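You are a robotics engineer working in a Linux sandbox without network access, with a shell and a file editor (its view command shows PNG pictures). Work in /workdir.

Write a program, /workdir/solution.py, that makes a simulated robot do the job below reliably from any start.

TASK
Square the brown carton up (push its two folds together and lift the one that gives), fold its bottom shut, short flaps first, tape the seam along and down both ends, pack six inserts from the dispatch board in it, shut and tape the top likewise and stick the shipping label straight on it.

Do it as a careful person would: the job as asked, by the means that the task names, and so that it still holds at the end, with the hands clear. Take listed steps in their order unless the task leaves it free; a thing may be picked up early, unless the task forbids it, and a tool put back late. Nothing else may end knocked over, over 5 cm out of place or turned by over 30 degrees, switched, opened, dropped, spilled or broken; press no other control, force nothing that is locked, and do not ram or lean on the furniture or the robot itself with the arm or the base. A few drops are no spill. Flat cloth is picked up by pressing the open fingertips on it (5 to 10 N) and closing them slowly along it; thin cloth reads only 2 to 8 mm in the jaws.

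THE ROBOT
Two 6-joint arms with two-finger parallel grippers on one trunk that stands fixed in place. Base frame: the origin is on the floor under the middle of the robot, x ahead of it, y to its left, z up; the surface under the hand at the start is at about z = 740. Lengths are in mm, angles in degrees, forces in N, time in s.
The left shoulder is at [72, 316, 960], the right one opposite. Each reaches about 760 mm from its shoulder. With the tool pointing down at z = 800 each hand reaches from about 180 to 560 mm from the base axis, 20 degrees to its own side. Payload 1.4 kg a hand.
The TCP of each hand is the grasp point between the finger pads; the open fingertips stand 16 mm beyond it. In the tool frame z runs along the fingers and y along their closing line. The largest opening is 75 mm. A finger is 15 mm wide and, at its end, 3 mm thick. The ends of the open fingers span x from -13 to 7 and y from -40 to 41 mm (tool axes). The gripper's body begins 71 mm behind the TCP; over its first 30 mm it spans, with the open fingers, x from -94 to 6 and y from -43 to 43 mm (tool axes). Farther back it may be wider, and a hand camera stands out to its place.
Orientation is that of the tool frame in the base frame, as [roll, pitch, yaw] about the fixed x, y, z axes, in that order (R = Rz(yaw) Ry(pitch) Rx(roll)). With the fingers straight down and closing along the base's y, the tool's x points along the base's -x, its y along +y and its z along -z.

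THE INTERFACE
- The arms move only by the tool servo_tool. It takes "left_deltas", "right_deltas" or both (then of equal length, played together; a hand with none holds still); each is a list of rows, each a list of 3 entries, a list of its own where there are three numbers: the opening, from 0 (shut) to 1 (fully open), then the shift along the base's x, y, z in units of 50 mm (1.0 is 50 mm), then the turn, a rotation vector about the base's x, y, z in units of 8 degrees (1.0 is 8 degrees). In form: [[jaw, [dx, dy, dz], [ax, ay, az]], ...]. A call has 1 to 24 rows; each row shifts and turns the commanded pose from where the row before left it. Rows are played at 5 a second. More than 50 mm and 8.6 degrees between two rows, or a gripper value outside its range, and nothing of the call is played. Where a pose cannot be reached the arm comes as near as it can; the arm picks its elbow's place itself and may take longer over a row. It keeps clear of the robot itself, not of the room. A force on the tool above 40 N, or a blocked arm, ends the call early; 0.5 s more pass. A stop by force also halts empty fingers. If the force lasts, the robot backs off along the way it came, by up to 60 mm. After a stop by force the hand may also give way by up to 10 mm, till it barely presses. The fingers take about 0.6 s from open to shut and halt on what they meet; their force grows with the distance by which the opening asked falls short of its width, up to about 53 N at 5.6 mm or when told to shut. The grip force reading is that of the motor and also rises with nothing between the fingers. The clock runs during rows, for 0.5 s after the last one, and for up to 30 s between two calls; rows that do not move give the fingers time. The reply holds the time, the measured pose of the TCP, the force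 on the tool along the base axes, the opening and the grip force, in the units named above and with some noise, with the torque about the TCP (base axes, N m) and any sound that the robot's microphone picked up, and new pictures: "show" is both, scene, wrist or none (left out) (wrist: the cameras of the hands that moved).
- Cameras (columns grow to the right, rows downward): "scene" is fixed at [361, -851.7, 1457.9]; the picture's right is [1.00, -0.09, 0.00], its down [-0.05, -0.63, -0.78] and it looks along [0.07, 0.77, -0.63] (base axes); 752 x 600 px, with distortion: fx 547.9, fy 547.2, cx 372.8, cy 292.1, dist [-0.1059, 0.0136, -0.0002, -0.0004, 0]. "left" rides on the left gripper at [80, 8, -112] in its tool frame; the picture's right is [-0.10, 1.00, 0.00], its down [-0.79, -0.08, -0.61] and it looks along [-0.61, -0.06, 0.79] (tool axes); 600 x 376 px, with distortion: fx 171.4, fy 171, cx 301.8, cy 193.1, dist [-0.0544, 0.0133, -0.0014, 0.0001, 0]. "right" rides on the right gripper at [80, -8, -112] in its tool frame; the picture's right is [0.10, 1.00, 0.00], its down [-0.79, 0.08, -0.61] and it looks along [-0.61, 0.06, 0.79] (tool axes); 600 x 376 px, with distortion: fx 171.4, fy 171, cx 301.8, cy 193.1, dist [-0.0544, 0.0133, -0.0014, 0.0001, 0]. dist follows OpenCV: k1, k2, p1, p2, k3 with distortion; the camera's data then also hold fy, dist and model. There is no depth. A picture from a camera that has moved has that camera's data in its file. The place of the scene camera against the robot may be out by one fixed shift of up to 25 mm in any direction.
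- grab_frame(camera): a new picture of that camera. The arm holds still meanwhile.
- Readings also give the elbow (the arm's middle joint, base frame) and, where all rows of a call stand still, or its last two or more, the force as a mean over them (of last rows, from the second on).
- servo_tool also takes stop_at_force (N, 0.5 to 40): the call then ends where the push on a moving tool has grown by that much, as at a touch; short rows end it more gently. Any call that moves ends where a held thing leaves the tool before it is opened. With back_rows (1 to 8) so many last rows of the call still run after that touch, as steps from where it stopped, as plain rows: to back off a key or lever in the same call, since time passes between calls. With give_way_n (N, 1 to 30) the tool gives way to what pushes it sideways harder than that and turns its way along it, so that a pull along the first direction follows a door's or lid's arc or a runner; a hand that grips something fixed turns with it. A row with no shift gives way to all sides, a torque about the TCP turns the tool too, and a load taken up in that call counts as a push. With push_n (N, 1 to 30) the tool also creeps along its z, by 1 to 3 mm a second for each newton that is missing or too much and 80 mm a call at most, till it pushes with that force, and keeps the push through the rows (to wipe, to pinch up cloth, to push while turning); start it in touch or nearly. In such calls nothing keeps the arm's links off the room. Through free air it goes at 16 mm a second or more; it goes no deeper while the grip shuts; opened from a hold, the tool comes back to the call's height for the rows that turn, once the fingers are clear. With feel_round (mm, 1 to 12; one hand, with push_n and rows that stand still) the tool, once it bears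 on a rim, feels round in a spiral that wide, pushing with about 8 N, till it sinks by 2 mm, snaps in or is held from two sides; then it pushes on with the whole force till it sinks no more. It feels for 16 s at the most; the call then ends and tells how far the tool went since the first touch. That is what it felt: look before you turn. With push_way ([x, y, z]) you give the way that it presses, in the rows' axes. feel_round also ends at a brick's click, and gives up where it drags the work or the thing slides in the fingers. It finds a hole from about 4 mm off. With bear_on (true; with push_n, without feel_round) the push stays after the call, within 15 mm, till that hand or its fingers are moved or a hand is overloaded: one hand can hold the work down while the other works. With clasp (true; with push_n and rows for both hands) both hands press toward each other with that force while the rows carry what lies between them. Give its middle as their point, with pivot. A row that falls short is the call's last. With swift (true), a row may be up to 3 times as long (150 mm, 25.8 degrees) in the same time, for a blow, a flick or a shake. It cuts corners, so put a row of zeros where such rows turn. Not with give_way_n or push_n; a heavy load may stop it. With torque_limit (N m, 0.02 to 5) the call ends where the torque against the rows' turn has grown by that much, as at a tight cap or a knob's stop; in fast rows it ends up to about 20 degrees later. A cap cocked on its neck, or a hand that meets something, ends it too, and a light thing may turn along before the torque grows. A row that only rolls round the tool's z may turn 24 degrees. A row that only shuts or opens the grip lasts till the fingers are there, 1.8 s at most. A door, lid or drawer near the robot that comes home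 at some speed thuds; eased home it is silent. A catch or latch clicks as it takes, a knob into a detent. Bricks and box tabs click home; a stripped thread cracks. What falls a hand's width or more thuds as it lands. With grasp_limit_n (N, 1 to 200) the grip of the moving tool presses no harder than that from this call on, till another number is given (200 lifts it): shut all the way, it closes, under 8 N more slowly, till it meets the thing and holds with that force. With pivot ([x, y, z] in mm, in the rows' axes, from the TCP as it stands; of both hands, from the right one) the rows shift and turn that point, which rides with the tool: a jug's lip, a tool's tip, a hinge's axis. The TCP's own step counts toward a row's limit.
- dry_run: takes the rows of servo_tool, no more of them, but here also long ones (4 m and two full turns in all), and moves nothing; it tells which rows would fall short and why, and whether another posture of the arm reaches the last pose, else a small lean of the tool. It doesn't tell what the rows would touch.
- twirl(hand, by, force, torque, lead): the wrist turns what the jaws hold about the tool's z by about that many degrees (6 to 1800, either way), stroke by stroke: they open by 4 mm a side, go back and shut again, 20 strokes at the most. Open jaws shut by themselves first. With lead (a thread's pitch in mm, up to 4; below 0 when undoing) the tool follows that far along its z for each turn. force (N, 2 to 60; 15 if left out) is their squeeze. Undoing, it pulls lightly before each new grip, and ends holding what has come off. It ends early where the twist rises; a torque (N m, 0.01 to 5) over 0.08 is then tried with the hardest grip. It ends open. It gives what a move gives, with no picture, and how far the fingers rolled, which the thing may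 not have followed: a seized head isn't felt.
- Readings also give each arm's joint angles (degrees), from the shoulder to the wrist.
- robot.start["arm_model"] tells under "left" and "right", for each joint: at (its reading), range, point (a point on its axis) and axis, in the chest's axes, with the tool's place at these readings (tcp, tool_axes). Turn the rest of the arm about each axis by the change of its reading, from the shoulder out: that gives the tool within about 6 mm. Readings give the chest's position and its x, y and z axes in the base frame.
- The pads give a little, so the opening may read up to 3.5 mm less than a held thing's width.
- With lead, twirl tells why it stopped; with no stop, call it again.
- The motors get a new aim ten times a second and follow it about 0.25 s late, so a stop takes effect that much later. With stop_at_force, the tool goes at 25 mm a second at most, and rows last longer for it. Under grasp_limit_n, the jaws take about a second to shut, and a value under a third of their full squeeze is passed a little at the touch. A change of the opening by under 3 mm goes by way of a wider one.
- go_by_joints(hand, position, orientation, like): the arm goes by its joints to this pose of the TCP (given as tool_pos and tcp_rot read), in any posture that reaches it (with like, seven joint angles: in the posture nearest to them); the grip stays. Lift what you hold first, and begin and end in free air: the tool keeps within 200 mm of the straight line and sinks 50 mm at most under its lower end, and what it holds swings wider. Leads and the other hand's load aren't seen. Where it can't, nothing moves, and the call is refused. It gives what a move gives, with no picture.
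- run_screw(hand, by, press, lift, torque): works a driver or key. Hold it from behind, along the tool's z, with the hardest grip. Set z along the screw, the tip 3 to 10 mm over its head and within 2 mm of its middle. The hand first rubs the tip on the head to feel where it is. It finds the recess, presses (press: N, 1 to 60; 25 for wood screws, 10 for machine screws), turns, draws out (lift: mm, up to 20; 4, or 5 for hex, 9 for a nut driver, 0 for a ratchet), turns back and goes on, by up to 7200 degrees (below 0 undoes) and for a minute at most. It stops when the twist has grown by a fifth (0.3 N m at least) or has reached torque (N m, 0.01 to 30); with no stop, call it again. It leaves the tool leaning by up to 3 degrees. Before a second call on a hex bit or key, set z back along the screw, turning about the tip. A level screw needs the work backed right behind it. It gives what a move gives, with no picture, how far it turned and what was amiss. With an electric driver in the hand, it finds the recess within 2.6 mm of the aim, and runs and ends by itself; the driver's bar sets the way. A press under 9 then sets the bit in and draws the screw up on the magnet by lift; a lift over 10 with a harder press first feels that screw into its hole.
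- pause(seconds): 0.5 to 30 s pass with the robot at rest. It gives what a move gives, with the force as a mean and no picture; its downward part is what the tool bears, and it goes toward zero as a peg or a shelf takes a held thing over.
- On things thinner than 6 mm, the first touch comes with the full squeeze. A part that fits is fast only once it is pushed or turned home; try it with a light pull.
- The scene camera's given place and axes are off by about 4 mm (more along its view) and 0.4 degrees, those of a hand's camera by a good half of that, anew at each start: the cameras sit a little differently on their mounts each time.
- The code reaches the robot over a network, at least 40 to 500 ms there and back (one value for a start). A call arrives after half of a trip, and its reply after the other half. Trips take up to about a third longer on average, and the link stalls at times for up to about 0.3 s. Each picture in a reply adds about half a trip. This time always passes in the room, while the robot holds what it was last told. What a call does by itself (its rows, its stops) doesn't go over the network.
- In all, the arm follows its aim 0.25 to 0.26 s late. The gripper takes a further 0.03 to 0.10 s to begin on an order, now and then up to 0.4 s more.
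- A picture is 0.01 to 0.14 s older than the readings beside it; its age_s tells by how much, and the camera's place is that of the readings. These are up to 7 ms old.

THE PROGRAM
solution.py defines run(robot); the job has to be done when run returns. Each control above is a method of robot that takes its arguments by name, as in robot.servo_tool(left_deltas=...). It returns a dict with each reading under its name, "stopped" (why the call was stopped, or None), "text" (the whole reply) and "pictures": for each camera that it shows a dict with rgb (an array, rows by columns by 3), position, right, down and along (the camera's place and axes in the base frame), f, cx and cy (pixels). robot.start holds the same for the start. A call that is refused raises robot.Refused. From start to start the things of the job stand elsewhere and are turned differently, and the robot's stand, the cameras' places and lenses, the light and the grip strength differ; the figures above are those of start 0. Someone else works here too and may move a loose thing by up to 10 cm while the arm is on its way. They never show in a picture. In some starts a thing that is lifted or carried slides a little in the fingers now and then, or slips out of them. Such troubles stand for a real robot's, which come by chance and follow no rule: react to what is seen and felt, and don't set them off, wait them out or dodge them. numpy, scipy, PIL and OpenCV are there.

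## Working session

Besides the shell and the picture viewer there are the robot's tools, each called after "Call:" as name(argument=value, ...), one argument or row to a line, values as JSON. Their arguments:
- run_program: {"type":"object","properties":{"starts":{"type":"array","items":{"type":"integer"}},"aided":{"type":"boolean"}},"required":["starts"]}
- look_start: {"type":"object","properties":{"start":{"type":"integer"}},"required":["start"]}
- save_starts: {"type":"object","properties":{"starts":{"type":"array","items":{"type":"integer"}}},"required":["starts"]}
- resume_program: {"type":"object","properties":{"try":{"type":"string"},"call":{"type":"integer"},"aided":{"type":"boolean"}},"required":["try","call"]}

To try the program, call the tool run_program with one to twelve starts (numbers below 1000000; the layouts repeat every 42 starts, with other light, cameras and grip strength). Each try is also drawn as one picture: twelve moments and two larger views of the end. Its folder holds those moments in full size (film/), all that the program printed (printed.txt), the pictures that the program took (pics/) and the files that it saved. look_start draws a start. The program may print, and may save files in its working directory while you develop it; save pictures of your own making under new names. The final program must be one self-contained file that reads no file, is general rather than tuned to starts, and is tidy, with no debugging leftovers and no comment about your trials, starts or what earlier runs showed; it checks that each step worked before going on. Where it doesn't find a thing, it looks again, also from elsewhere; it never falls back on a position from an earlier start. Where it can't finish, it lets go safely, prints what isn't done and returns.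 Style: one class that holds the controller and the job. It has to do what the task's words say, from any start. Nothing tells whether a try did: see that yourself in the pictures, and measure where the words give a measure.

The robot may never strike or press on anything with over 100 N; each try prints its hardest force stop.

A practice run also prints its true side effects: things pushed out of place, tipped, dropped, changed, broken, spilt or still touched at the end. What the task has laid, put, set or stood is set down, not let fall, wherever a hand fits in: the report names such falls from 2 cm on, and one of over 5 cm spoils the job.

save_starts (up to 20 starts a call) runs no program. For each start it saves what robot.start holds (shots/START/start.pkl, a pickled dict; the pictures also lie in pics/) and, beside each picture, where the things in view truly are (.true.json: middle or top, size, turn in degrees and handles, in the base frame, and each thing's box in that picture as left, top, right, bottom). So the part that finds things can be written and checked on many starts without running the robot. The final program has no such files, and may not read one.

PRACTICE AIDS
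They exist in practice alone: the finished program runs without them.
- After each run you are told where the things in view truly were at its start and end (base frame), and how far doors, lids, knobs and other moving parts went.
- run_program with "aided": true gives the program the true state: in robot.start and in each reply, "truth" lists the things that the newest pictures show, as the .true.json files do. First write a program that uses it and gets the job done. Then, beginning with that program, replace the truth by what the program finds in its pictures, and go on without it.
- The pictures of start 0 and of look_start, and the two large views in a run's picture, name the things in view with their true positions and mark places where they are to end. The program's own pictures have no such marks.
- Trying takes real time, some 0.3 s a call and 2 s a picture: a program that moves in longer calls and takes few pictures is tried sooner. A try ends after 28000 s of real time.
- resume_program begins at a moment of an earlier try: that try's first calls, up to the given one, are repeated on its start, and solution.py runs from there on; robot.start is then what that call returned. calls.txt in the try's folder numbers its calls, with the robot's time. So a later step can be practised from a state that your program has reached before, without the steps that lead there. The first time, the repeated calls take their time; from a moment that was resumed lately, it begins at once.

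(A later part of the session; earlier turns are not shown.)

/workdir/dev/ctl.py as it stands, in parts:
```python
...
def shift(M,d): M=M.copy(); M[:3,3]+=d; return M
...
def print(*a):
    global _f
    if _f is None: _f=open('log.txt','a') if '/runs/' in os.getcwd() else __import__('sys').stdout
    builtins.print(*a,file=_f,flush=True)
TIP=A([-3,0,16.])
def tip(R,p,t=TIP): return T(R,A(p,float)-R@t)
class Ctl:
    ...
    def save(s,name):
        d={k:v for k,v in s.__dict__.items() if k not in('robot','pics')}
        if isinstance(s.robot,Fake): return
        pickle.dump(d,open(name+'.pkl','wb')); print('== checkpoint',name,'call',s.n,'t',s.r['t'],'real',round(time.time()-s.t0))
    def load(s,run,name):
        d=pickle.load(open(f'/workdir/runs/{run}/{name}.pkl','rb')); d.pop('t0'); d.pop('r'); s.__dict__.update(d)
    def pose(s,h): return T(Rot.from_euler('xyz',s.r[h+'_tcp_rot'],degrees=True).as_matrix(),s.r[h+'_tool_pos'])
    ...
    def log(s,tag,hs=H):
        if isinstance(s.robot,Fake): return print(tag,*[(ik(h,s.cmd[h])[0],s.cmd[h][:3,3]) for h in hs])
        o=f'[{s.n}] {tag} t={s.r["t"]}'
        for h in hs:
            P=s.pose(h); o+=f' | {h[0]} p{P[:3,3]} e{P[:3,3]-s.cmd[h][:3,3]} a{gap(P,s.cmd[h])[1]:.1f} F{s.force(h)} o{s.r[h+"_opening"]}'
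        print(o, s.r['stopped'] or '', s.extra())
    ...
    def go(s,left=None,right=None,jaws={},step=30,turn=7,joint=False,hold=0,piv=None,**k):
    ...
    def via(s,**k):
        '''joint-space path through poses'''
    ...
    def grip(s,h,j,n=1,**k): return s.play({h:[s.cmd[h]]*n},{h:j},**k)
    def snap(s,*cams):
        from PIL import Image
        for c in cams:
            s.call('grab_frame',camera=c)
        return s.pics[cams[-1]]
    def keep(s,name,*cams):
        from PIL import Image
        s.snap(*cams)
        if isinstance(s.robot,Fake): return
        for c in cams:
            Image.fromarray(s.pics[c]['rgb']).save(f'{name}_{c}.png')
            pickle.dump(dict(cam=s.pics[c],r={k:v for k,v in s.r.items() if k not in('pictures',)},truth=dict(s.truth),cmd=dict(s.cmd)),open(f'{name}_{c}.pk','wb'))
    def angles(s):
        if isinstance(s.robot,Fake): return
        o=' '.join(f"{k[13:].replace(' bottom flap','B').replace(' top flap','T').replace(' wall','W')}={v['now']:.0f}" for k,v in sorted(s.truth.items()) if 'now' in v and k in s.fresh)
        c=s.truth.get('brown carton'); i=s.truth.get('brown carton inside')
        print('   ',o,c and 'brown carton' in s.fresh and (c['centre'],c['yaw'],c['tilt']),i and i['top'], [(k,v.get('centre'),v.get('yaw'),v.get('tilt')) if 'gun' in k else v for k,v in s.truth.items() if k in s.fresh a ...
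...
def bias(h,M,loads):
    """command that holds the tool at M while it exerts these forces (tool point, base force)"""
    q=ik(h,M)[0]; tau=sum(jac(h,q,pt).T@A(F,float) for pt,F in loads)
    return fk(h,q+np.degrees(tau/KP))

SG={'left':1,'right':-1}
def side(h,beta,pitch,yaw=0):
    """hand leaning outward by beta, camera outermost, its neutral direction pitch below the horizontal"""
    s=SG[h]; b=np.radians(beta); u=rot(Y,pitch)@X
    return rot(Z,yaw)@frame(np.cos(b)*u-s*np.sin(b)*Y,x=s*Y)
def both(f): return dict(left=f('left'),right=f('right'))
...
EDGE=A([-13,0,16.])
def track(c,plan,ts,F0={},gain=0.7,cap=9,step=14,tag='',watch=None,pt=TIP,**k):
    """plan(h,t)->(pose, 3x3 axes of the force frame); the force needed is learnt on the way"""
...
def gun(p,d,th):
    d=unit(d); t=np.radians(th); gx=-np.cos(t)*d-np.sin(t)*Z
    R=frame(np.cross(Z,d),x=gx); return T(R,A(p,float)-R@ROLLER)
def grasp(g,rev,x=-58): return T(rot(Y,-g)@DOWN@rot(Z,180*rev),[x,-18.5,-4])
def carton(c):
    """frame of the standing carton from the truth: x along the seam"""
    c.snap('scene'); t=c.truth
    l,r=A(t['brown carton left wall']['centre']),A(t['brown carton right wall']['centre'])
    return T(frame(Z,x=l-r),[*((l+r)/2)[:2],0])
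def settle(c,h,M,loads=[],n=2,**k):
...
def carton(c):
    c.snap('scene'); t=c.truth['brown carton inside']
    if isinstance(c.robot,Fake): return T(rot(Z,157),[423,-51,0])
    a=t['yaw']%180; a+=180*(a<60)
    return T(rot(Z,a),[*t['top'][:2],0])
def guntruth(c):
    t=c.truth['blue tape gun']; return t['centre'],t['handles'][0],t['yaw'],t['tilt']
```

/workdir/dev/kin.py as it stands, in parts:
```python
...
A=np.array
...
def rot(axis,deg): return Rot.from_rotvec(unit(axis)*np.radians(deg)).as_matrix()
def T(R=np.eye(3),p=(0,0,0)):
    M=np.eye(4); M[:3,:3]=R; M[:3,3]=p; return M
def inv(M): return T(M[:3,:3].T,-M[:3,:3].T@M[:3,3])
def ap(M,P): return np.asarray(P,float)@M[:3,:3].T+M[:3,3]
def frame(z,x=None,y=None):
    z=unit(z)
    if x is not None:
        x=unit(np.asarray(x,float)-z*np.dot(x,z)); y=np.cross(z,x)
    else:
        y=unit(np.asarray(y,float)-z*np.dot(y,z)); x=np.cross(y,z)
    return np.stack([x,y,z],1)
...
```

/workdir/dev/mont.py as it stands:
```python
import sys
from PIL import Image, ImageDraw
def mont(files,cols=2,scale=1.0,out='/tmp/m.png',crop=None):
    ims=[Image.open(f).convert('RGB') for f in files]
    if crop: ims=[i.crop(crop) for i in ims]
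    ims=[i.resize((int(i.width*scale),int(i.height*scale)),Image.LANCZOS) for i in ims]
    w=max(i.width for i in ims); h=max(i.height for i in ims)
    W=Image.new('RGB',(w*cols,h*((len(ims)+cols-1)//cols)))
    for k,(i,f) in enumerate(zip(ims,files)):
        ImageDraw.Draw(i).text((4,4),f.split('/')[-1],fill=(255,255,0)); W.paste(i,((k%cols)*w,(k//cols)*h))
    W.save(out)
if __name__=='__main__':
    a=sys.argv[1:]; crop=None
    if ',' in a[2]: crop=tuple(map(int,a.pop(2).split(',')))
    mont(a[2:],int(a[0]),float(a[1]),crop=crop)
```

Call:
resume_program(
  try="019_start0",
  call=152,
  aided=true,
)

```text
start 0: the program ran to its end; ended at 307 s after 43 calls; force stops 0; side effects: pk carton back is still touched; pk carton left bottom is still touched; pk carton back bottom is still touched; pk gun is still touched; picture: runs/020_start0/film.png
truly, at the start (base frame, mm): brown carton middle [429.0, 29.0, 742.0], turned -92.0 degrees; insert middle [388.0, 241.0, 765.0], turned 134.0 degrees; brown carton inside top [384.0, 30.0, 828.0], turned -92.0 degrees; insert middle [330.0, 299.0, 765.0], turned 136.0 degrees; insert middle [474.0, 443.0, 765.0], turned 133.0 degrees; insert middle [460.0, 313.0, 765.0], turned 135.0 degrees; insert middle [402.0, 371.0, 765.0], turned 137.0 degrees; insert middle [532.0, 386.0, 765.0], turned 136.0 degrees; shipping label middle [485.0, -489.0, 823.0], turned -86.0 degrees; brown carton front bottom flap middle [335.0, 32.0, 742.0], turned to 0.0 degrees (shut 90.0, open 0.0); brown carton left bottom flap middle [340.0, 67.0, 749.0], turned to 0.0 degrees (shut 90.0, open 0.0); brown carton back bottom flap middle [330.0, -138.0, 752.0], turned to 0.0 degrees (shut 90.0, open 0.0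); brown carton right bottom flap middle [333.0, -173.0, 745.0], turned to -0.0 degrees (shut 90.0, open 0.0); brown carton left wall middle [430.0, 64.0, 749.0], turned to 2.0 degrees (shut 90.0, open 0.0); brown carton back wall middle [424.0, -141.0, 752.0], turned to 178.0 degrees (shut 90.0, open 0.0); brown carton right wall middle [423.0, -176.0, 745.0], turned to 2.0 degrees (shut 90.0, open 0.0)
truly, at the end (base frame, mm): brown carton middle [349.0, -193.0, 876.0], turned -28.0 degrees; brown carton inside top [389.0, -116.0, 921.0], turned -28.0 degrees; insert middle [330.0, 299.0, 765.0], turned 136.0 degrees; insert middle [474.0, 443.0, 765.0], turned 133.0 degrees; insert middle [460.0, 313.0, 765.0], turned 135.0 degrees; insert middle [402.0, 371.0, 765.0], turned 137.0 degrees; insert middle [532.0, 386.0, 765.0], turned 136.0 degrees; shipping label middle [485.0, -489.0, 823.0], turned -86.0 degrees; brown carton back bottom flap middle [426.0, -61.0, 965.0], turned to 29.4 degrees (shut 90.0, open 0.0); brown carton left bottom flap middle [322.0, -82.0, 923.0], turned to 90.2 degrees (shut 90.0, open 0.0); blue tape gun middle [609.0, -134.0, 1029.0], turned -37.0 degrees; brown carton back wall middle [436.0, -42.0, 876.0], turned to 92.2 degrees (shut 90.0, open 0.0); brown carton left wall middle [285.0, -60.0, 876.0], turned to 87.8 degrees (shut 90.0, open 0.0); brown carton front bottom flap middle [365.0, -163.0, 954.0], turned to 51.2 degrees (shut 90.0, open 0.0); brown carton right bottom flap middle [463.0, -153.0, 922.0], turned to 90.8 degrees (shut 90.0, open 0.0); brown carton back top flap middle [437.0, -41.0, 783.0], turned to -1.9 degrees (shut 90.0, open 0.0)
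truly, parts that move: brown carton front bottom flap turns from 90 (shut) to 0 (open) degrees: 0 at the start, -2.5 to 90.3 on the way, 51.2 at the end; brown carton left bottom flap turns from 90 (shut) to 0 (open) degrees: 0 at the start, 0 to 153.4 on the way, 90.2 at the end; brown carton back bottom flap turns from 90 (shut) to 0 (open) degrees: 0 at the start, -1.6 to 56.4 on the way, 29.4 at the end; brown carton right bottom flap turns from 90 (shut) to 0 (open) degrees: -0 at the start, -0 to 159.1 on the way, 90.8 at the end; brown carton left wall turns from 90 (shut) to 0 (open) degrees: 2 at the start, 2 to 89.5 on the way, 87.8 at the end; brown carton back wall turns from 90 (shut) to 0 (open) degrees: 178 at the start, 90.5 to 178 on the way, 92.2 at the end; brown carton right wall turns from 90 (shut) to 0 (open) degrees: 2 at the start, 2 to 89.5 on the way, 87.8 at the end; brown carton left top flap turns from 90 (shut) to 0 (open) degrees: 0 at the start, 0 to 0 on the way, 0 at the end
```

```bash
cd /workdir; dev/lg 240; cd runs/020_start0; python3 ../../dev/mont.py 3 0.65 a_scene.png b_scene.png d_scene.png b_left.png d_left.png d_right.png
```

```text
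020_start0/
[153] at flaps t=255.9 | l p[482.9  75.5 983.7] e[ 4.4 -1.6 -4.3] a1.6 F[2.5 0.8 1.3] o0.0 | r p[ 370.5 -181.5  994.4] e[ 1.6 -1.8  6.8] a0.7 F[-0.2 -1.1  1. ] o0.0  
    backB=-2 backT=1 backW=92 frontB=1 frontT=0 leftB=85 leftT=0 leftW=88 rightB=91 rightT=-0 rightW=88 ([382.0, -98.0, 876.0], -30.0, 90) [420.0, -50.0, 921.0] [('blue tape gun', [357.0, -418.0, 777.0], -86.0, 0)]
 0 | l err[-6.4  7.1 -1. ] F[ 0.6  1.2 -1.2] read[-3.2 -0.2  4.5] | r err[ 0.2 -1.2  7.4] F[ 2.7 -0.8  1.2] read[-3.5 -0.1 -2.1]
    backB=2 backT=1 backW=92 frontB=3 frontT=0 leftB=85 leftT=0 leftW=88 rightB=91 rightT=-0 rightW=88 ([369.0, -126.0, 876.0], -29.0, 90) [420.0, -50.0, 921.0] [('blue tape gun', [357.0, -418.0, 777.0], -86.0, 0)]
 20 | l err[ 8.6  9.5 -5.3] F[ 1.4  2.  -1.9] read[-6.8 -0.9  3.2] | r err[ 6.6 -0.1 -1.6] F[ 4.7 -1.2  1.5] read[-6.6 -1.2 -3.1]
    backB=9 backT=1 backW=92 frontB=12 frontT=0 leftB=85 leftT=0 leftW=88 rightB=91 rightT=-0 rightW=88 ([378.0, -125.0, 876.0], -29.0, 90) [420.0, -50.0, 921.0] [('blue tape gun', [357.0, -418.0, 777.0], -86.0, 0)]
 40 | l err[11.7  8.5 -7.9] F[ 2.8  2.9 -2.2] read[-7.3 -4.1  4. ] | r err[ 7.1  4.2 -5.7] F[ 6.6 -0.7  1.4] read[-8.3 -1.6 -0.8]
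    backB=17 backT=0 backW=91 frontB=38 frontT=5 leftB=88 leftT=0 leftW=89 rightB=91 rightT=-0 rightW=89 ([376.0, -133.0, 876.0], -30.0, 90) [420.0, -50.0, 921.0] [('blue tape gun', [357.0, -418.0, 777.0], -86.0, 0)]
 60 | l err[ 8.6 -0.3 -5.4] F[ 3.6  3.1 -2.3] read[-6.  -4.6  4.4] | r err[ 2.9 14.3 -6.2] F[8.2 1.  1.1] read[-7.8 -2.6 -1.2]
    backB=34 backT=0 backW=92 frontB=69 frontT=10 leftB=89 leftT=0 leftW=88 rightB=91 rightT=-0 rightW=88 ([372.0, -140.0, 875.0], -30.0, 90) [420.0, -50.0, 921.0] []
 80 | l err[ 17.3 -12.4  -0.6] F[ 5.3  2.5 -1.3] read[-6.8 -3.1  0.5] | r err[-3.5  8.9 -0.4] F[8.6 2.1 1.1] read[-5.4 -0.1  0.1]
    backB=43 backT=0 backW=90 frontB=90 frontT=17 leftB=90 leftW=90 rightB=91 rightW=90 ([365.0, -151.0, 872.0], -30.0, 89) [408.0, -77.0, 919.0] []
 95 | l err[25.3 -9.1 -2. ] F[ 7.7  2.3 -0.1] read[-9.3 -2.4 -1. ] | r err[10.3  1.3 -7.2] F[8.5 2.9 0.9] read[-8.5 -1.9 -0.1]
    backB=54 backT=0 backW=90 frontB=90 frontT=17 leftB=90 leftW=90 rightB=91 rightT=-0 rightW=90 ([366.0, -151.0, 873.0], -30.0, 89) [409.0, -77.0, 919.0] []
 100 | l err[19.6 -2.7 -4.9] F[8.7 2.3 0.3] read[-10.9  -2.7  -2.3] | r err[12.2 -0.5 -8.6] F[8.4 3.2 0.5] read[-9.9 -2.7  0.7]
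    backB=56 backT=-1 backW=91 frontB=90 frontT=16 leftB=90 leftW=89 rightB=91 rightT=-0 rightW=89 ([362.0, -157.0, 873.0], -30.0, 89) [405.0, -82.0, 919.0] []
    backB=29 backT=-1 backW=92 frontB=52 frontT=6 leftB=88 leftW=88 rightB=91 rightT=-0 rightW=88 ([355.0, -162.0, 876.0], -32.0, 90) [400.0, -88.0, 921.0] []
    backB=29 backW=92 frontB=52 leftB=88 leftW=88 rightB=91 rightW=88 ([355.0, -162.0, 876.0], -32.0, 90) [400.0, -88.0, 921.0] [('blue tape gun', [357.0, -418.0, 777.0], -86.0, 0)]
== checkpoint prefolded call 177 t 279.8 real 83
[179] held t=285.2 | l p[375.6 -18.8 937.3] e[12.4 -2.9 33.1] a6.5 F[ 2.3 -2.3 12.5] o45.3 | r p[ 333.1 -359.1  924.6] e[-1.4  2.3  1.6] a1.4 F[-2.7 -0.4 -1. ] o59.7  
    backB=30 backT=-2 backW=92 frontB=51 leftB=90 leftT=0 leftW=88 rightB=91 rightW=88 ([349.0, -193.0, 876.0], -28.0, 90) [389.0, -116.0, 921.0] [('blue tape gun', [357.0, -418.0, 777.0], -86.0, 0)]
[186] gun t=294.0 | l p[375.6 -18.9 937.3] e[12.4 -3.  33.1] a6.6 F[ 2.  -1.7 12. ] o45.3 | r p[ 333.8 -360.8  772.4] e[2.9 1.6 6.7] a0.7 F[ 0.4 -0.2  3.1] o21.9  
    backB=30 backT=-2 backW=92 frontB=51 frontT=7 leftB=90 leftW=88 rightB=91 ([349.0, -193.0, 876.0], -28.0, 90) [389.0, -116.0, 921.0] [('blue tape gun', [362.0, -417.0, 777.0], -84.0, 0)]
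[192] start t=305.8 | l p[375.6 -18.8 937.3] e[12.4 -2.9 33.1] a6.6 F[ 1.3 -1.3 11.5] o45.3 | r p[ 590.1 -116.2 1088.2] e[ -6.1   1.1 -18.7] a6.4 F[-1.5  1.1 -2.8] o21.9  
    backB=29 backT=-2 backW=92 frontB=51 leftB=90 leftW=88 rightB=91 ([349.0, -193.0, 876.0], -28.0, 90) [389.0, -116.0, 921.0] [('blue tape gun', [609.0, -134.0, 1029.0], -37.0, 88)]
([609.0, -134.0, 1029.0], [584.0, -121.0, 1120.0], -37.0, 88) [[ 609.4 -130.1 1034.8]
 [ 585.  -119.8 1125.9]]
== checkpoint start call 195 t 305.8 real 161
```

View /tmp/m.png

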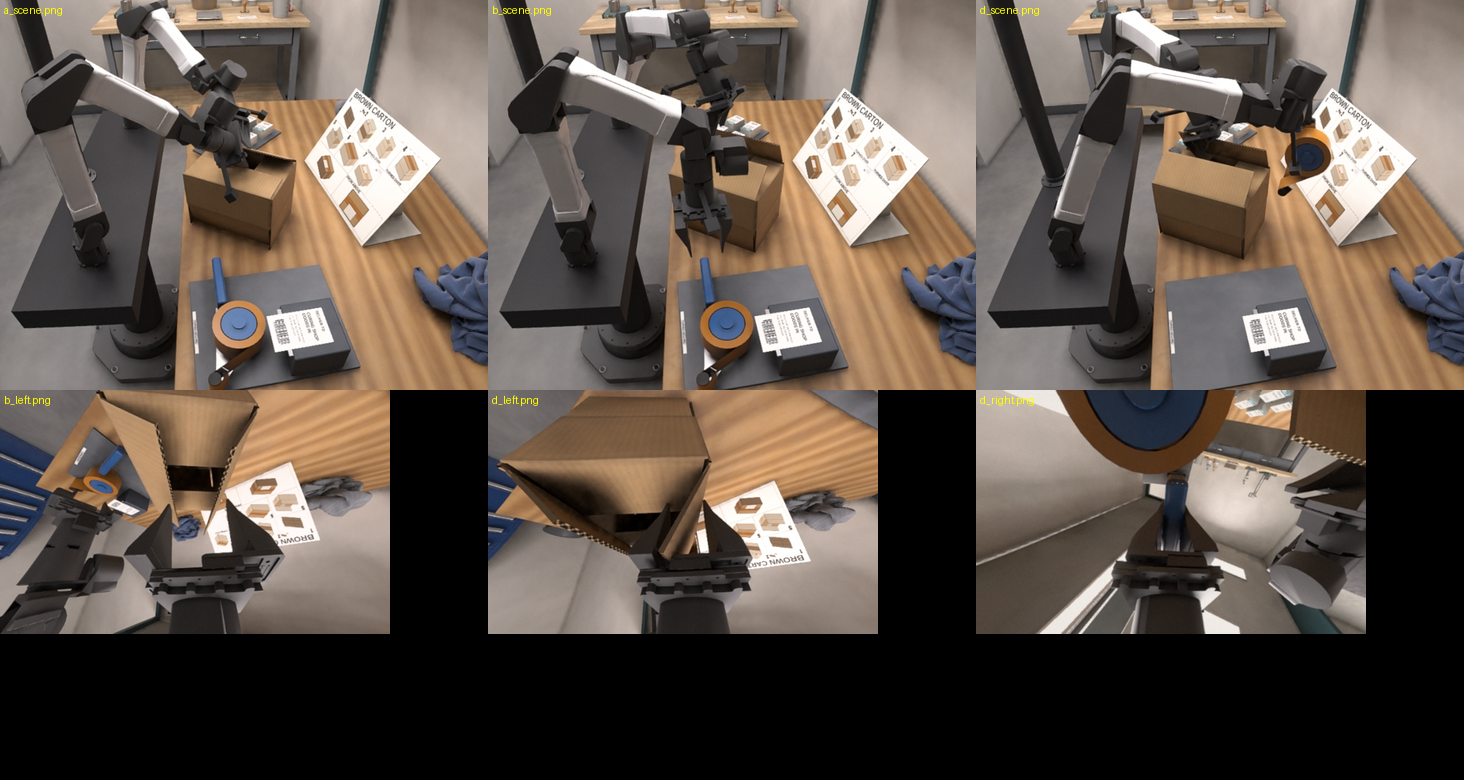

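```bash
cd /workdir; cat > solution.py <<'E'
import sys; sys.path.insert(0,'/workdir/dev')
from ctl import *
def run(robot):
    c=Ctl(robot); c.load('019_start0','parked')
    C=T(rot(Z,157),[423,-51,0]); yaw=-23; Rz=rot(Z,yaw); cen=C[:3,3]
    def flap(h,a,r=62,off=0):
        s=SG[h]; b=np.radians(a); u=A([0,-s*np.sin(b),np.cos(b)]); n=A([0,-s*np.cos(b),-np.sin(b)])
        p=A([0,s*87,927])+r*u-(2+off)*n
        return tip(side(h,np.interp(a,[0,90],[55,48]),45 if s>0 else 70,yaw),cen+Rz@p,EDGE),Rz@np.stack([n,u,X],1)
    def w(t=0): c.snap('scene'); c.angles()
    c.via(left=[tip(side('left',10,50),[380,-40,1090]),tip(side('left',30,40),[430,120,1080])],jaws=dict(left=0))
    c.via(**both(lambda h:[shift(flap(h,0,62,50)[0],[0,0,50]),flap(h,0,62,30)[0]]),jaws=dict(left=0,right=0)); c.log('at flaps'); w()
    for h,o in (('left','right'),('right','left')):
        c.go(**{h:flap(h,0,62,25)[0],o:[flap(o,0,40,30)[0],flap(o,0,-18,25)[0],flap(o,0,-18,3)[0]]},step=20)
        F=track(c,lambda k,a: flap(k,a) if k==h else flap(k,0,-18),[0,15,30,45,60,75,90,97],F0=both(lambda h:[1.5,0,0])); w()
        c.go(**{h:[flap(h,a,62,15)[0] for a in (70,45,10)],o:flap(o,0,-18,25)[0]}); w()
    C=carton(c); print(C)
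    def hold(s,z,y=0): return C@tip(frame([-np.sin(np.radians(20)),0,-np.cos(np.radians(20))],x=X),[s,y,z],A([7,0,16]))
    G1=c.G1; V=grasp(10,1)@T(rot(Z,5))
    c.via(left=[flap('left',0,90,40)[0],hold(45,1030,-60),hold(45,1010)],right=[shift(c.cmd['right'],[0,-60,20]),shift(G1@V,[0,0,150])],jaws=dict(left=1,right=.8)); settle(c,'left',hold(45,1005)); c.keep('b','scene','left'); c.angles()
    c.save('prefolded')
    c.go(left=hold(45,970),step=10); c.go(left=bias('left',hold(45,929),[(TIP,-Z*12)]),step=10,jaws=dict(left=np.linspace(1,.6,7)),hold=2); c.log('held'); c.keep('c','scene','left'); c.angles()
    settle(c,'right',shift(G1@V,[0,0,50])); settle(c,'right',G1@V,step=15); c.grip('right',0,3); c.log('gun')
    C=c.C=carton(c)
    W=[(ap(inv(V),[20,0,0]),Z*4)]; d=C[:3,0]
    c.go(right=[bias('right',shift(G1@V,[0,0,z]),W) for z in (0,220)])
    def at(s,z,al,y=0): return gun(ap(C,[s,y,z]),d,al)@V
    c.via(right=[bias('right',at(-170,960,80,170),W),bias('right',at(-170,960,80),W)]); settle(c,'right',at(-160,885,88),W); c.log('start'); c.keep('d','scene','left','right'); c.angles(); print(guntruth(c), ap(c.pose('right')@inv(V),[[0,0,0],[-93,-18.5,0]]))
    c.save('start')
E
dev/fake 2>&1| grep -i -E "unreach|error"
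```

```text
(no output)
```

Call:
resume_program(
  try="019_start0",
  call=152,
  aided=true,
)

```text
start 0: the program crashed; ended at 289 s after 28 calls; force stops 0; side effects: none; picture: runs/021_start0/film.png
truly, at the start (base frame, mm): brown carton middle [429.0, 29.0, 742.0], turned -92.0 degrees; insert middle [388.0, 241.0, 765.0], turned 134.0 degrees; brown carton inside top [384.0, 30.0, 828.0], turned -92.0 degrees; insert middle [330.0, 299.0, 765.0], turned 136.0 degrees; insert middle [474.0, 443.0, 765.0], turned 133.0 degrees; insert middle [460.0, 313.0, 765.0], turned 135.0 degrees; insert middle [402.0, 371.0, 765.0], turned 137.0 degrees; insert middle [532.0, 386.0, 765.0], turned 136.0 degrees; shipping label middle [485.0, -489.0, 823.0], turned -86.0 degrees; brown carton front bottom flap middle [335.0, 32.0, 742.0], turned to 0.0 degrees (shut 90.0, open 0.0); brown carton left bottom flap middle [340.0, 67.0, 749.0], turned to 0.0 degrees (shut 90.0, open 0.0); brown carton back bottom flap middle [330.0, -138.0, 752.0], turned to 0.0 degrees (shut 90.0, open 0.0); brown carton right bottom flap middle [333.0, -173.0, 745.0], turned to -0.0 degrees (shut 90.0, open 0.0); brown carton left wall middle [430.0, 64.0, 749.0], turned to 2.0 degrees (shut 90.0, open 0.0); brown carton back wall middle [424.0, -141.0, 752.0], turned to 178.0 degrees (shut 90.0, open 0.0); brown carton right wall middle [423.0, -176.0, 745.0], turned to 2.0 degrees (shut 90.0, open 0.0)
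truly, at the end (base frame, mm): brown carton middle [402.0, -134.0, 876.0], turned -24.0 degrees; brown carton inside top [437.0, -55.0, 921.0], turned -24.0 degrees; insert middle [474.0, 443.0, 765.0], turned 133.0 degrees; insert middle [402.0, 371.0, 765.0], turned 137.0 degrees; insert middle [532.0, 386.0, 765.0], turned 136.0 degrees; shipping label middle [485.0, -489.0, 823.0], turned -86.0 degrees; brown carton back wall middle [472.0, 25.0, 876.0], turned to 90.2 degrees (shut 90.0, open 0.0); brown carton front bottom flap middle [415.0, -104.0, 956.0], turned to 48.9 degrees (shut 90.0, open 0.0); brown carton back bottom flap middle [461.0, -1.0, 960.0], turned to 40.4 degrees (shut 90.0, open 0.0); brown carton left bottom flap middle [365.0, -23.0, 925.0], turned to 87.4 degrees (shut 90.0, open 0.0); brown carton back top flap middle [472.0, 23.0, 783.0], turned to 2.0 degrees (shut 90.0, open 0.0); brown carton right bottom flap middle [509.0, -86.0, 923.0], turned to 90.9 degrees (shut 90.0, open 0.0); brown carton right wall middle [549.0, -103.0, 876.0], turned to 89.8 degrees (shut 90.0, open 0.0); brown carton left top flap middle [326.0, -6.0, 787.0], turned to 0.0 degrees (shut 90.0, open 0.0); brown carton front top flap middle [403.0, -134.0, 783.0], turned to 0.9 degrees (shut 90.0, open 0.0); brown carton right top flap middle [549.0, -104.0, 787.0], turned to -0.0 degrees (shut 90.0, open 0.0)
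truly, parts that move: brown carton front bottom flap turns from 90 (shut) to 0 (open) degrees: 0 at the start, 0 to 90.3 on the way, 48.9 at the end; brown carton left bottom flap turns from 90 (shut) to 0 (open) degrees: 0 at the start, 0 to 90.1 on the way, 87.4 at the end; brown carton back bottom flap turns from 90 (shut) to 0 (open) degrees: 0 at the start, -1.4 to 82.5 on the way, 40.4 at the end; brown carton right bottom flap turns from 90 (shut) to 0 (open) degrees: -0 at the start, -0 to 90.9 on the way, 90.9 at the end; brown carton left wall turns from 90 (shut) to 0 (open) degrees: 2 at the start, 2 to 89.8 on the way, 89.8 at the end; brown carton back wall turns from 90 (shut) to 0 (open) degrees: 178 at the start, 90.2 to 178 on the way, 90.2 at the end; brown carton right wall turns from 90 (shut) to 0 (open) degrees: 2 at the start, 2 to 89.8 on the way, 89.8 at the end; brown carton front top flap turns from 90 (shut) to 0 (open) degrees: 0.2 at the start, 0.2 to 3.8 on the way, 0.9 at the end
Traceback (most recent call last):
  File "solution.py", line 20, in run
    c.via(left=[flap('left',0,90,40)[0],hold(45,1030,-60),hold(45,1010)],right=[shift(c.cmd['right'],[0,-60,20]),shift(G1@V,[0,0,150])],jaws=dict(left=1,right=.8)); settle(c,'left',hold(45,1005)); c.keep('b','scene','left'); c.angles()
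    ~~~~~^^^^^^^^^^^^^^^^^^^^^^^^^^^^^^^^^^^^^^^^^^^^^^^^^^^^^^^^^^^^^^^^^^^^^^^^^^^^^^^^^^^^^^^^^^^^^^^^^^^^^^^^^^^^^^^^^^^^^^^^^^^^^^^^^^^^^^^^^^^^^^^^^^^^^^^^^^
  File "/workdir/dev/ctl.py", line 108, in via
    return s.play(paths,**k)
           ~~~~~~^^^^^^^^^^^
  File "/workdir/dev/ctl.py", line 55, in play
    if margin(h,M)<-1: raise RuntimeError(f'unreachable {h} row {j}/{len(p)} {M[:3,3]} {ik(h,M)[0]} {ik(h,M)[2]:.0f}')
                       ^^^^^^^^^^^^^^^^^^^^^^^^^^^^^^^^^^^^^^^^^^^^^^^^^^^^^^^^^^^^^^^^^^^^^^^^^^^^^^^^^^^^^^^^^^^^^^^
RuntimeError: unreachable left row 17/23 [ 434.9   24.8 1041.2] [35.3 46.7 23.3 89.4 87.  -0.7] -2
```

```bash
cd /workdir; dev/lg 200; cd runs/021_start0; python3 ../../dev/mont.py 2 0.7 d_scene.png d_left.png
```

```text
021_start0/
    if margin(h,M)<-1: raise RuntimeError(f'unreachable {h} row {j}/{len(p)} {M[:3,3]} {ik(h,M)[0]} {ik(h,M)[2]:.0f}')
                       ^^^^^^^^^^^^^^^^^^^^^^^^^^^^^^^^^^^^^^^^^^^^^^^^^^^^^^^^^^^^^^^^^^^^^^^^^^^^^^^^^^^^^^^^^^^^^^^
RuntimeError: unreachable left row 17/23 [ 434.9   24.8 1041.2] [35.3 46.7 23.3 89.4 87.  -0.7] -2
[154] at flaps t=258.5 | l p[483.3  78.5 998.9] e[ 4.8  1.4 10.9] a1.3 F[0.9 0.8 1.8] o0.0 | r p[ 368.6 -181.8  994.1] e[-0.3 -2.1  6.5] a0.3 F[ 0.4 -1.4  2.5] o0.0  
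    backB=-1 backT=1 backW=92 frontB=2 frontT=0 leftB=85 leftT=0 rightB=91 rightT=-0 rightW=88 ([386.0, -130.0, 876.0], -23.0, 90) [420.0, -50.0, 921.0] [('blue tape gun', [357.0, -418.0, 777.0], -86.
 0 | l err[-5.3 -1.  -1.1] F[ 0.6  0.2 -0.6] read[-3.3  0.9  2.9] | r err[1.4 0.3 5.1] F[ 2.3 -0.7  0.8] read[-3.7 -0.3 -1.5]
 15 | l err[ 3.5  1.  -3.8] F[ 0.8  0.4 -1.1] read[-4.6  0.   4.4] | r err[1.6 0.4 4.1] F[ 3.  -1.3  1.5] read[-3.8  0.4 -4. ]
 30 | l err[11.4  1.4 -9.1] F[ 1.9  0.7 -1.8] read[-6.1 -0.7  2.5] | r err[2.  0.5 2.1] F[ 3.7 -1.7  1.9] read[-4.8  1.5 -3.3]
 45 | l err[13.1  1.4 -9.3] F[ 3.3  1.1 -2.2] read[-7.1 -2.9  3.4] | r err[2.1 0.6 1.6] F[ 4.3 -2.1  2.3] read[-6.   1.7 -4.6]
 60 | l err[11.2  1.6 -4.9] F[ 4.7  1.6 -1.8] read[-7.7 -3.2  1.3] | r err[2.  0.4 1.7] F[ 5.  -2.6  2.7] read[-5.9 -0.1 -3.1]
 75 | l err[12.3  0.3 -4.6] F[ 6.1  2.  -1.3] read[-6.9 -3.4  0.4] | r err[1.9 0.3 1.6] F[ 5.6 -3.   3. ] read[-4.7  0.2 -2.3]
 90 | l err[ 9.  -1.6 -2.9] F[ 6.9  2.1 -1.1] read[-6.  -2.7  1. ] | r err[1.9 0.3 1.5] F[ 6.3 -3.4  3.4] read[-4.  -2.2 -3.3]
 97 | l err[ 6.6 -1.3 -1.9] F[ 7.4  2.1 -1. ] read[-6.6 -1.4  2.6] | r err[ 1.3 -0.8  0.6] F[ 6.8 -3.8  3.7] read[-3.  -0.7 -1.8]
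    backB=82 backT=2 backW=91 frontB=1 frontT=1 leftB=89 leftT=0 rightB=91 rightW=89 ([388.0, -134.0, 876.0], -25.0, 90) [426.0, -56.0, 921.0] []
    backB=42 backW=92 frontB=1 frontT=1 leftB=85 leftT=0 rightB=91 rightT=-0 rightW=88 ([388.0, -136.0, 876.0], -25.0, 90) [425.0, -58.0, 921.0] []
 0 | l err[-5.4 -8.  -2.7] F[ 0.8 -0.5 -0.3] read[-2.3  0.7  2.1] | r err[2.4 0.8 7.9] F[ 2.6 -0.8  1.2] read[-2.8 -0.9 -0.8]
 15 | l err[-1.7 -6.9 -5.1] F[ 0.5 -0.8 -0.9] read[-3.6  2.6  1.1] | r err[6.4 1.9 0.5] F[ 4.5 -1.1  1.7] read[-6.8 -1.1 -3. ]
 30 | l err[ 3.8 -5.7 -6.1] F[ 0.9 -1.2 -1.4] read[-4.5  2.9  1.7] | r err[ 8.4  0.8 -3. ] F[ 7.  -1.2  2.1] read[-10.   -0.7  -2.7]
 45 | l err[ 4.2 -4.1 -5.9] F[ 1.3 -1.5 -1.9] read[-2.5  2.1  2.8] | r err[ 5.7 -0.8 -3.7] F[ 8.5 -1.   2.1] read[-8.  -1.5 -1.6]
 60 | l err[ 4.1 -3.8 -5.6] F[ 1.6 -1.7 -2.4] read[-3.4  1.5  2. ] | r err[ 5.1 -1.2 -4.3] F[ 8.8 -0.7  1.9] read[-9.1 -0.8 -2.1]
 75 | l err[ 1.1 -1.8 -2.1] F[ 1.7 -1.8 -2.6] read[-2.8  1.2  1.7] | r err[ 3.8  2.4 -4.7] F[ 8.9 -0.   1.6] read[-8.5 -0.6 -0.1]
 90 | l err[-1.3  2.4  3. ] F[ 1.7 -1.7 -2.3] read[-1.9  1.9  1.5] | r err[ 6.7  3.9 -6.9] F[8.8 1.2 1.2] read[-9.3 -0.9 -0.1]
 97 | l err[-1.6  3.1  3.5] F[ 1.6 -1.5 -2. ] read[-1.9  2.4 -0.8] | r err[ 13.8   1.  -10.7] F[8.7 2.1 0.8] read[-8.9 -2.   0.7]
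    backB=40 backT=2 backW=90 frontB=90 frontT=4 leftB=90 leftT=0 leftW=90 rightB=91 rightT=-0 rightW=90 ([401.0, -138.0, 876.0], -24.0, 90) [435.0, -59.0, 921.0] []
    backB=40 backT=2 backW=90 frontB=49 frontT=1 leftB=87 leftT=0 rightB=91 rightT=-0 rightW=90 ([402.0, -134.0, 876.0], -24.0, 90) [437.0, -55.0, 921.0] []
[[ -0.9  -0.4   0.  437. ]
 [  0.4  -0.9   0.  -55. ]
 [  0.    0.    1.    0. ]
 [  0.    0.    0.    1. ]]
UNREACHABLE left [38.5 50.5 13.8 96.3 94.9 13.6] 0.5685232361278167
UNREACHABLE left [45.7 53.6 13.8 94.  97.3 20.5] 3.888656813501484Traceback (most recent call last):
  File "/workdir/runs/021_start0/../../dev/mont.py", line 15, in <module>
    mont(a[2:],int(a[0]),float(a[1]),crop=crop)
    ~~~~^^^^^^^^^^^^^^^^^^^^^^^^^^^^^^^^^^^^^^^
  File "/workdir/runs/021_start0/../../dev/mont.py", line 4, in mont
    ims=[Image.open(f).convert('RGB') for f in files]
         ~~~~~~~~~~^^^
    fp = builtins.open(filename, "rb")
FileNotFoundError: [Errno 2] No such file or directory: 'd_scene.png'
```

View /tmp/m.png

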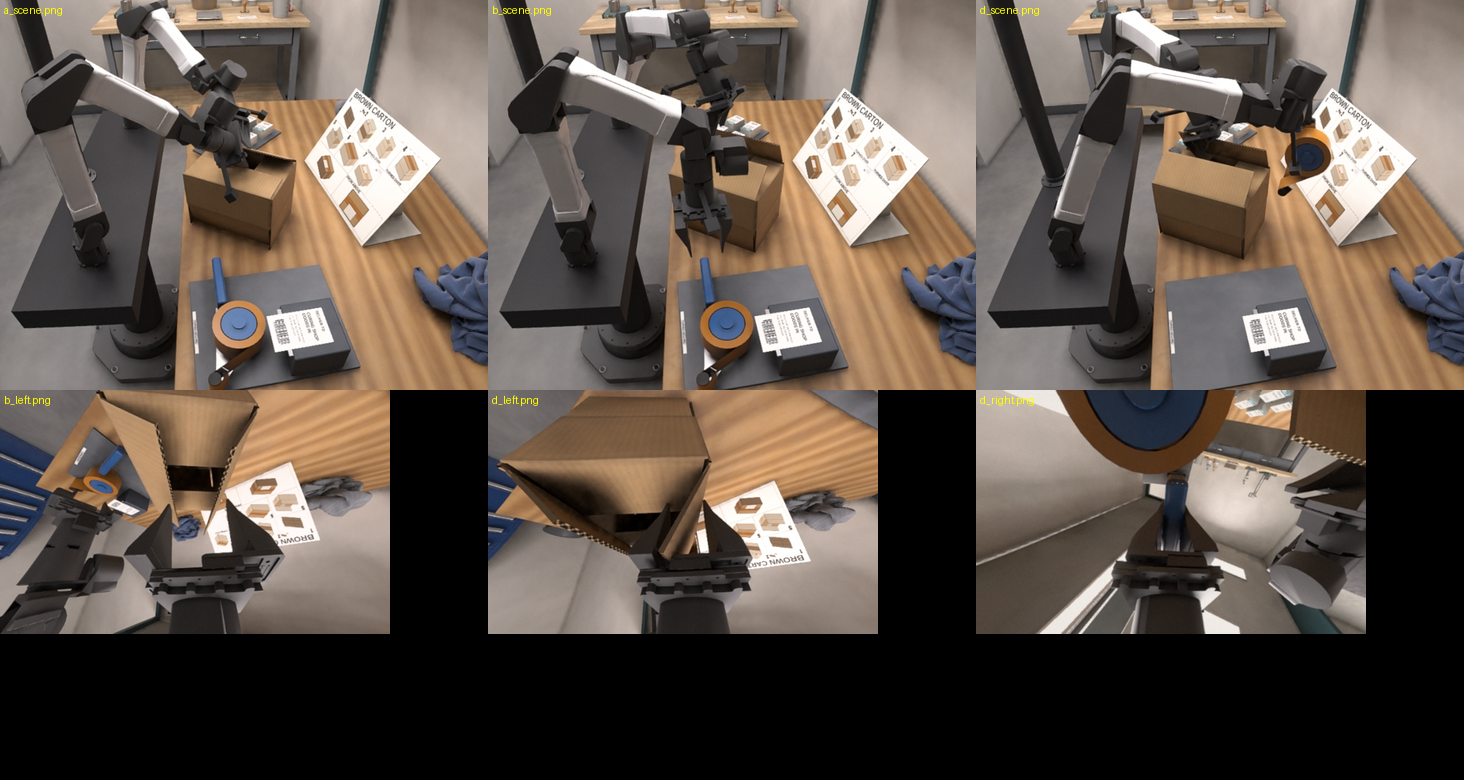

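```bash
cd /workdir; ls; ls dev runs; cat solution.py; tail -5 runs/021_start0/calls.txt
```

```text
dev
pics
runs
shots
solution.py
start0
dev:
__pycache__
ctl.py
fake
fastik.py
geo.py
kin.py
lg
mont.py
views.pk

runs:
004_start0
005_start0
006_start0
007_start0
008_start0
009_start0
010_start0
011_start0
012_start0
013_start0
014_start0
015_start0
016_start0
017_start0
018_start0
019_start0
020_start0
021_start0
import sys; sys.path.insert(0,'/workdir/dev')
from ctl import *
def run(robot):
    c=Ctl(robot); c.load('019_start0','parked')
    C=T(rot(Z,157),[423,-51,0]); yaw=-23; Rz=rot(Z,yaw); cen=C[:3,3]
    def flap(h,a,r=62,off=0):
        s=SG[h]; b=np.radians(a); u=A([0,-s*np.sin(b),np.cos(b)]); n=A([0,-s*np.cos(b),-np.sin(b)])
        p=A([0,s*87,927])+r*u-(2+off)*n
        return tip(side(h,np.interp(a,[0,90],[55,48]),45 if s>0 else 70,yaw),cen+Rz@p,EDGE),Rz@np.stack([n,u,X],1)
    def w(t=0): c.snap('scene'); c.angles()
    c.via(left=[tip(side('left',10,50),[380,-40,1090]),tip(side('left',30,40),[430,120,1080])],jaws=dict(left=0))
    c.via(**both(lambda h:[shift(flap(h,0,62,50)[0],[0,0,50]),flap(h,0,62,30)[0]]),jaws=dict(left=0,right=0)); c.log('at flaps'); w()
    for h,o in (('left','right'),('right','left')):
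        c.go(**{h:flap(h,0,62,25)[0],o:[flap(o,0,40,30)[0],flap(o,0,-18,25)[0],flap(o,0,-18,3)[0]]},step=20)
        F=track(c,lambda k,a: flap(k,a) if k==h else flap(k,0,-18),[0,15,30,45,60,75,90,97],F0=both(lambda h:[1.5,0,0])); w()
        c.go(**{h:[flap(h,a,62,15)[0] for a in (70,45,10)],o:flap(o,0,-18,25)[0]}); w()
    C=carton(c); print(C)
    def hold(s,z,y=0): return C@tip(frame([-np.sin(np.radians(20)),0,-np.cos(np.radians(20))],x=X),[s,y,z],A([7,0,16]))
    G1=c.G1; V=grasp(10,1)@T(rot(Z,5))
    c.via(left=[flap('left',0,90,40)[0],hold(45,1030,-60),hold(45,1010)],right=[shift(c.cmd['right'],[0,-60,20]),shift(G1@V,[0,0,150])],jaws=dict(left=1,right=.8)); settle(c,'left',hold(45,1005)); c.keep('b','scene','left'); c.angles()
    c.save('prefolded')
    c.go(left=hold(45,970),step=10); c.go(left=bias('left',hold(45,929),[(TIP,-Z*12)]),step=10,jaws=dict(left=np.linspace(1,.6,7)),hold=2); c.log('held'); c.keep('c','scene','left'); c.angles()
    settle(c,'right',shift(G1@V,[0,0,50])); settle(c,'right',G1@V,step=15); c.grip('right',0,3); c.log('gun')
    C=c.C=carton(c)
    W=[(ap(inv(V),[20,0,0]),Z*4)]; d=C[:3,0]
    c.go(right=[bias('right',shift(G1@V,[0,0,z]),W) for z in (0,220)])
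    def at(s,z,al,y=0): return gun(ap(C,[s,y,z]),d,al)@V
    c.via(right=[bias('right',at(-170,960,80,170),W),bias('right',at(-170,960,80),W)]); settle(c,'right',at(-160,885,88),W); c.log('start'); c.keep('d','scene','left','right'); c.angles(); print(guntruth(c), ap(c.pose('right')@inv(V),[[0,0,0],[-93,-18.5,0]]))
    c.save('start')
176 285.3 s servo_tool
177 285.6 s grab_frame
178 287.9 s servo_tool
179 288.1 s grab_frame
180 288.5 s grab_frame
```

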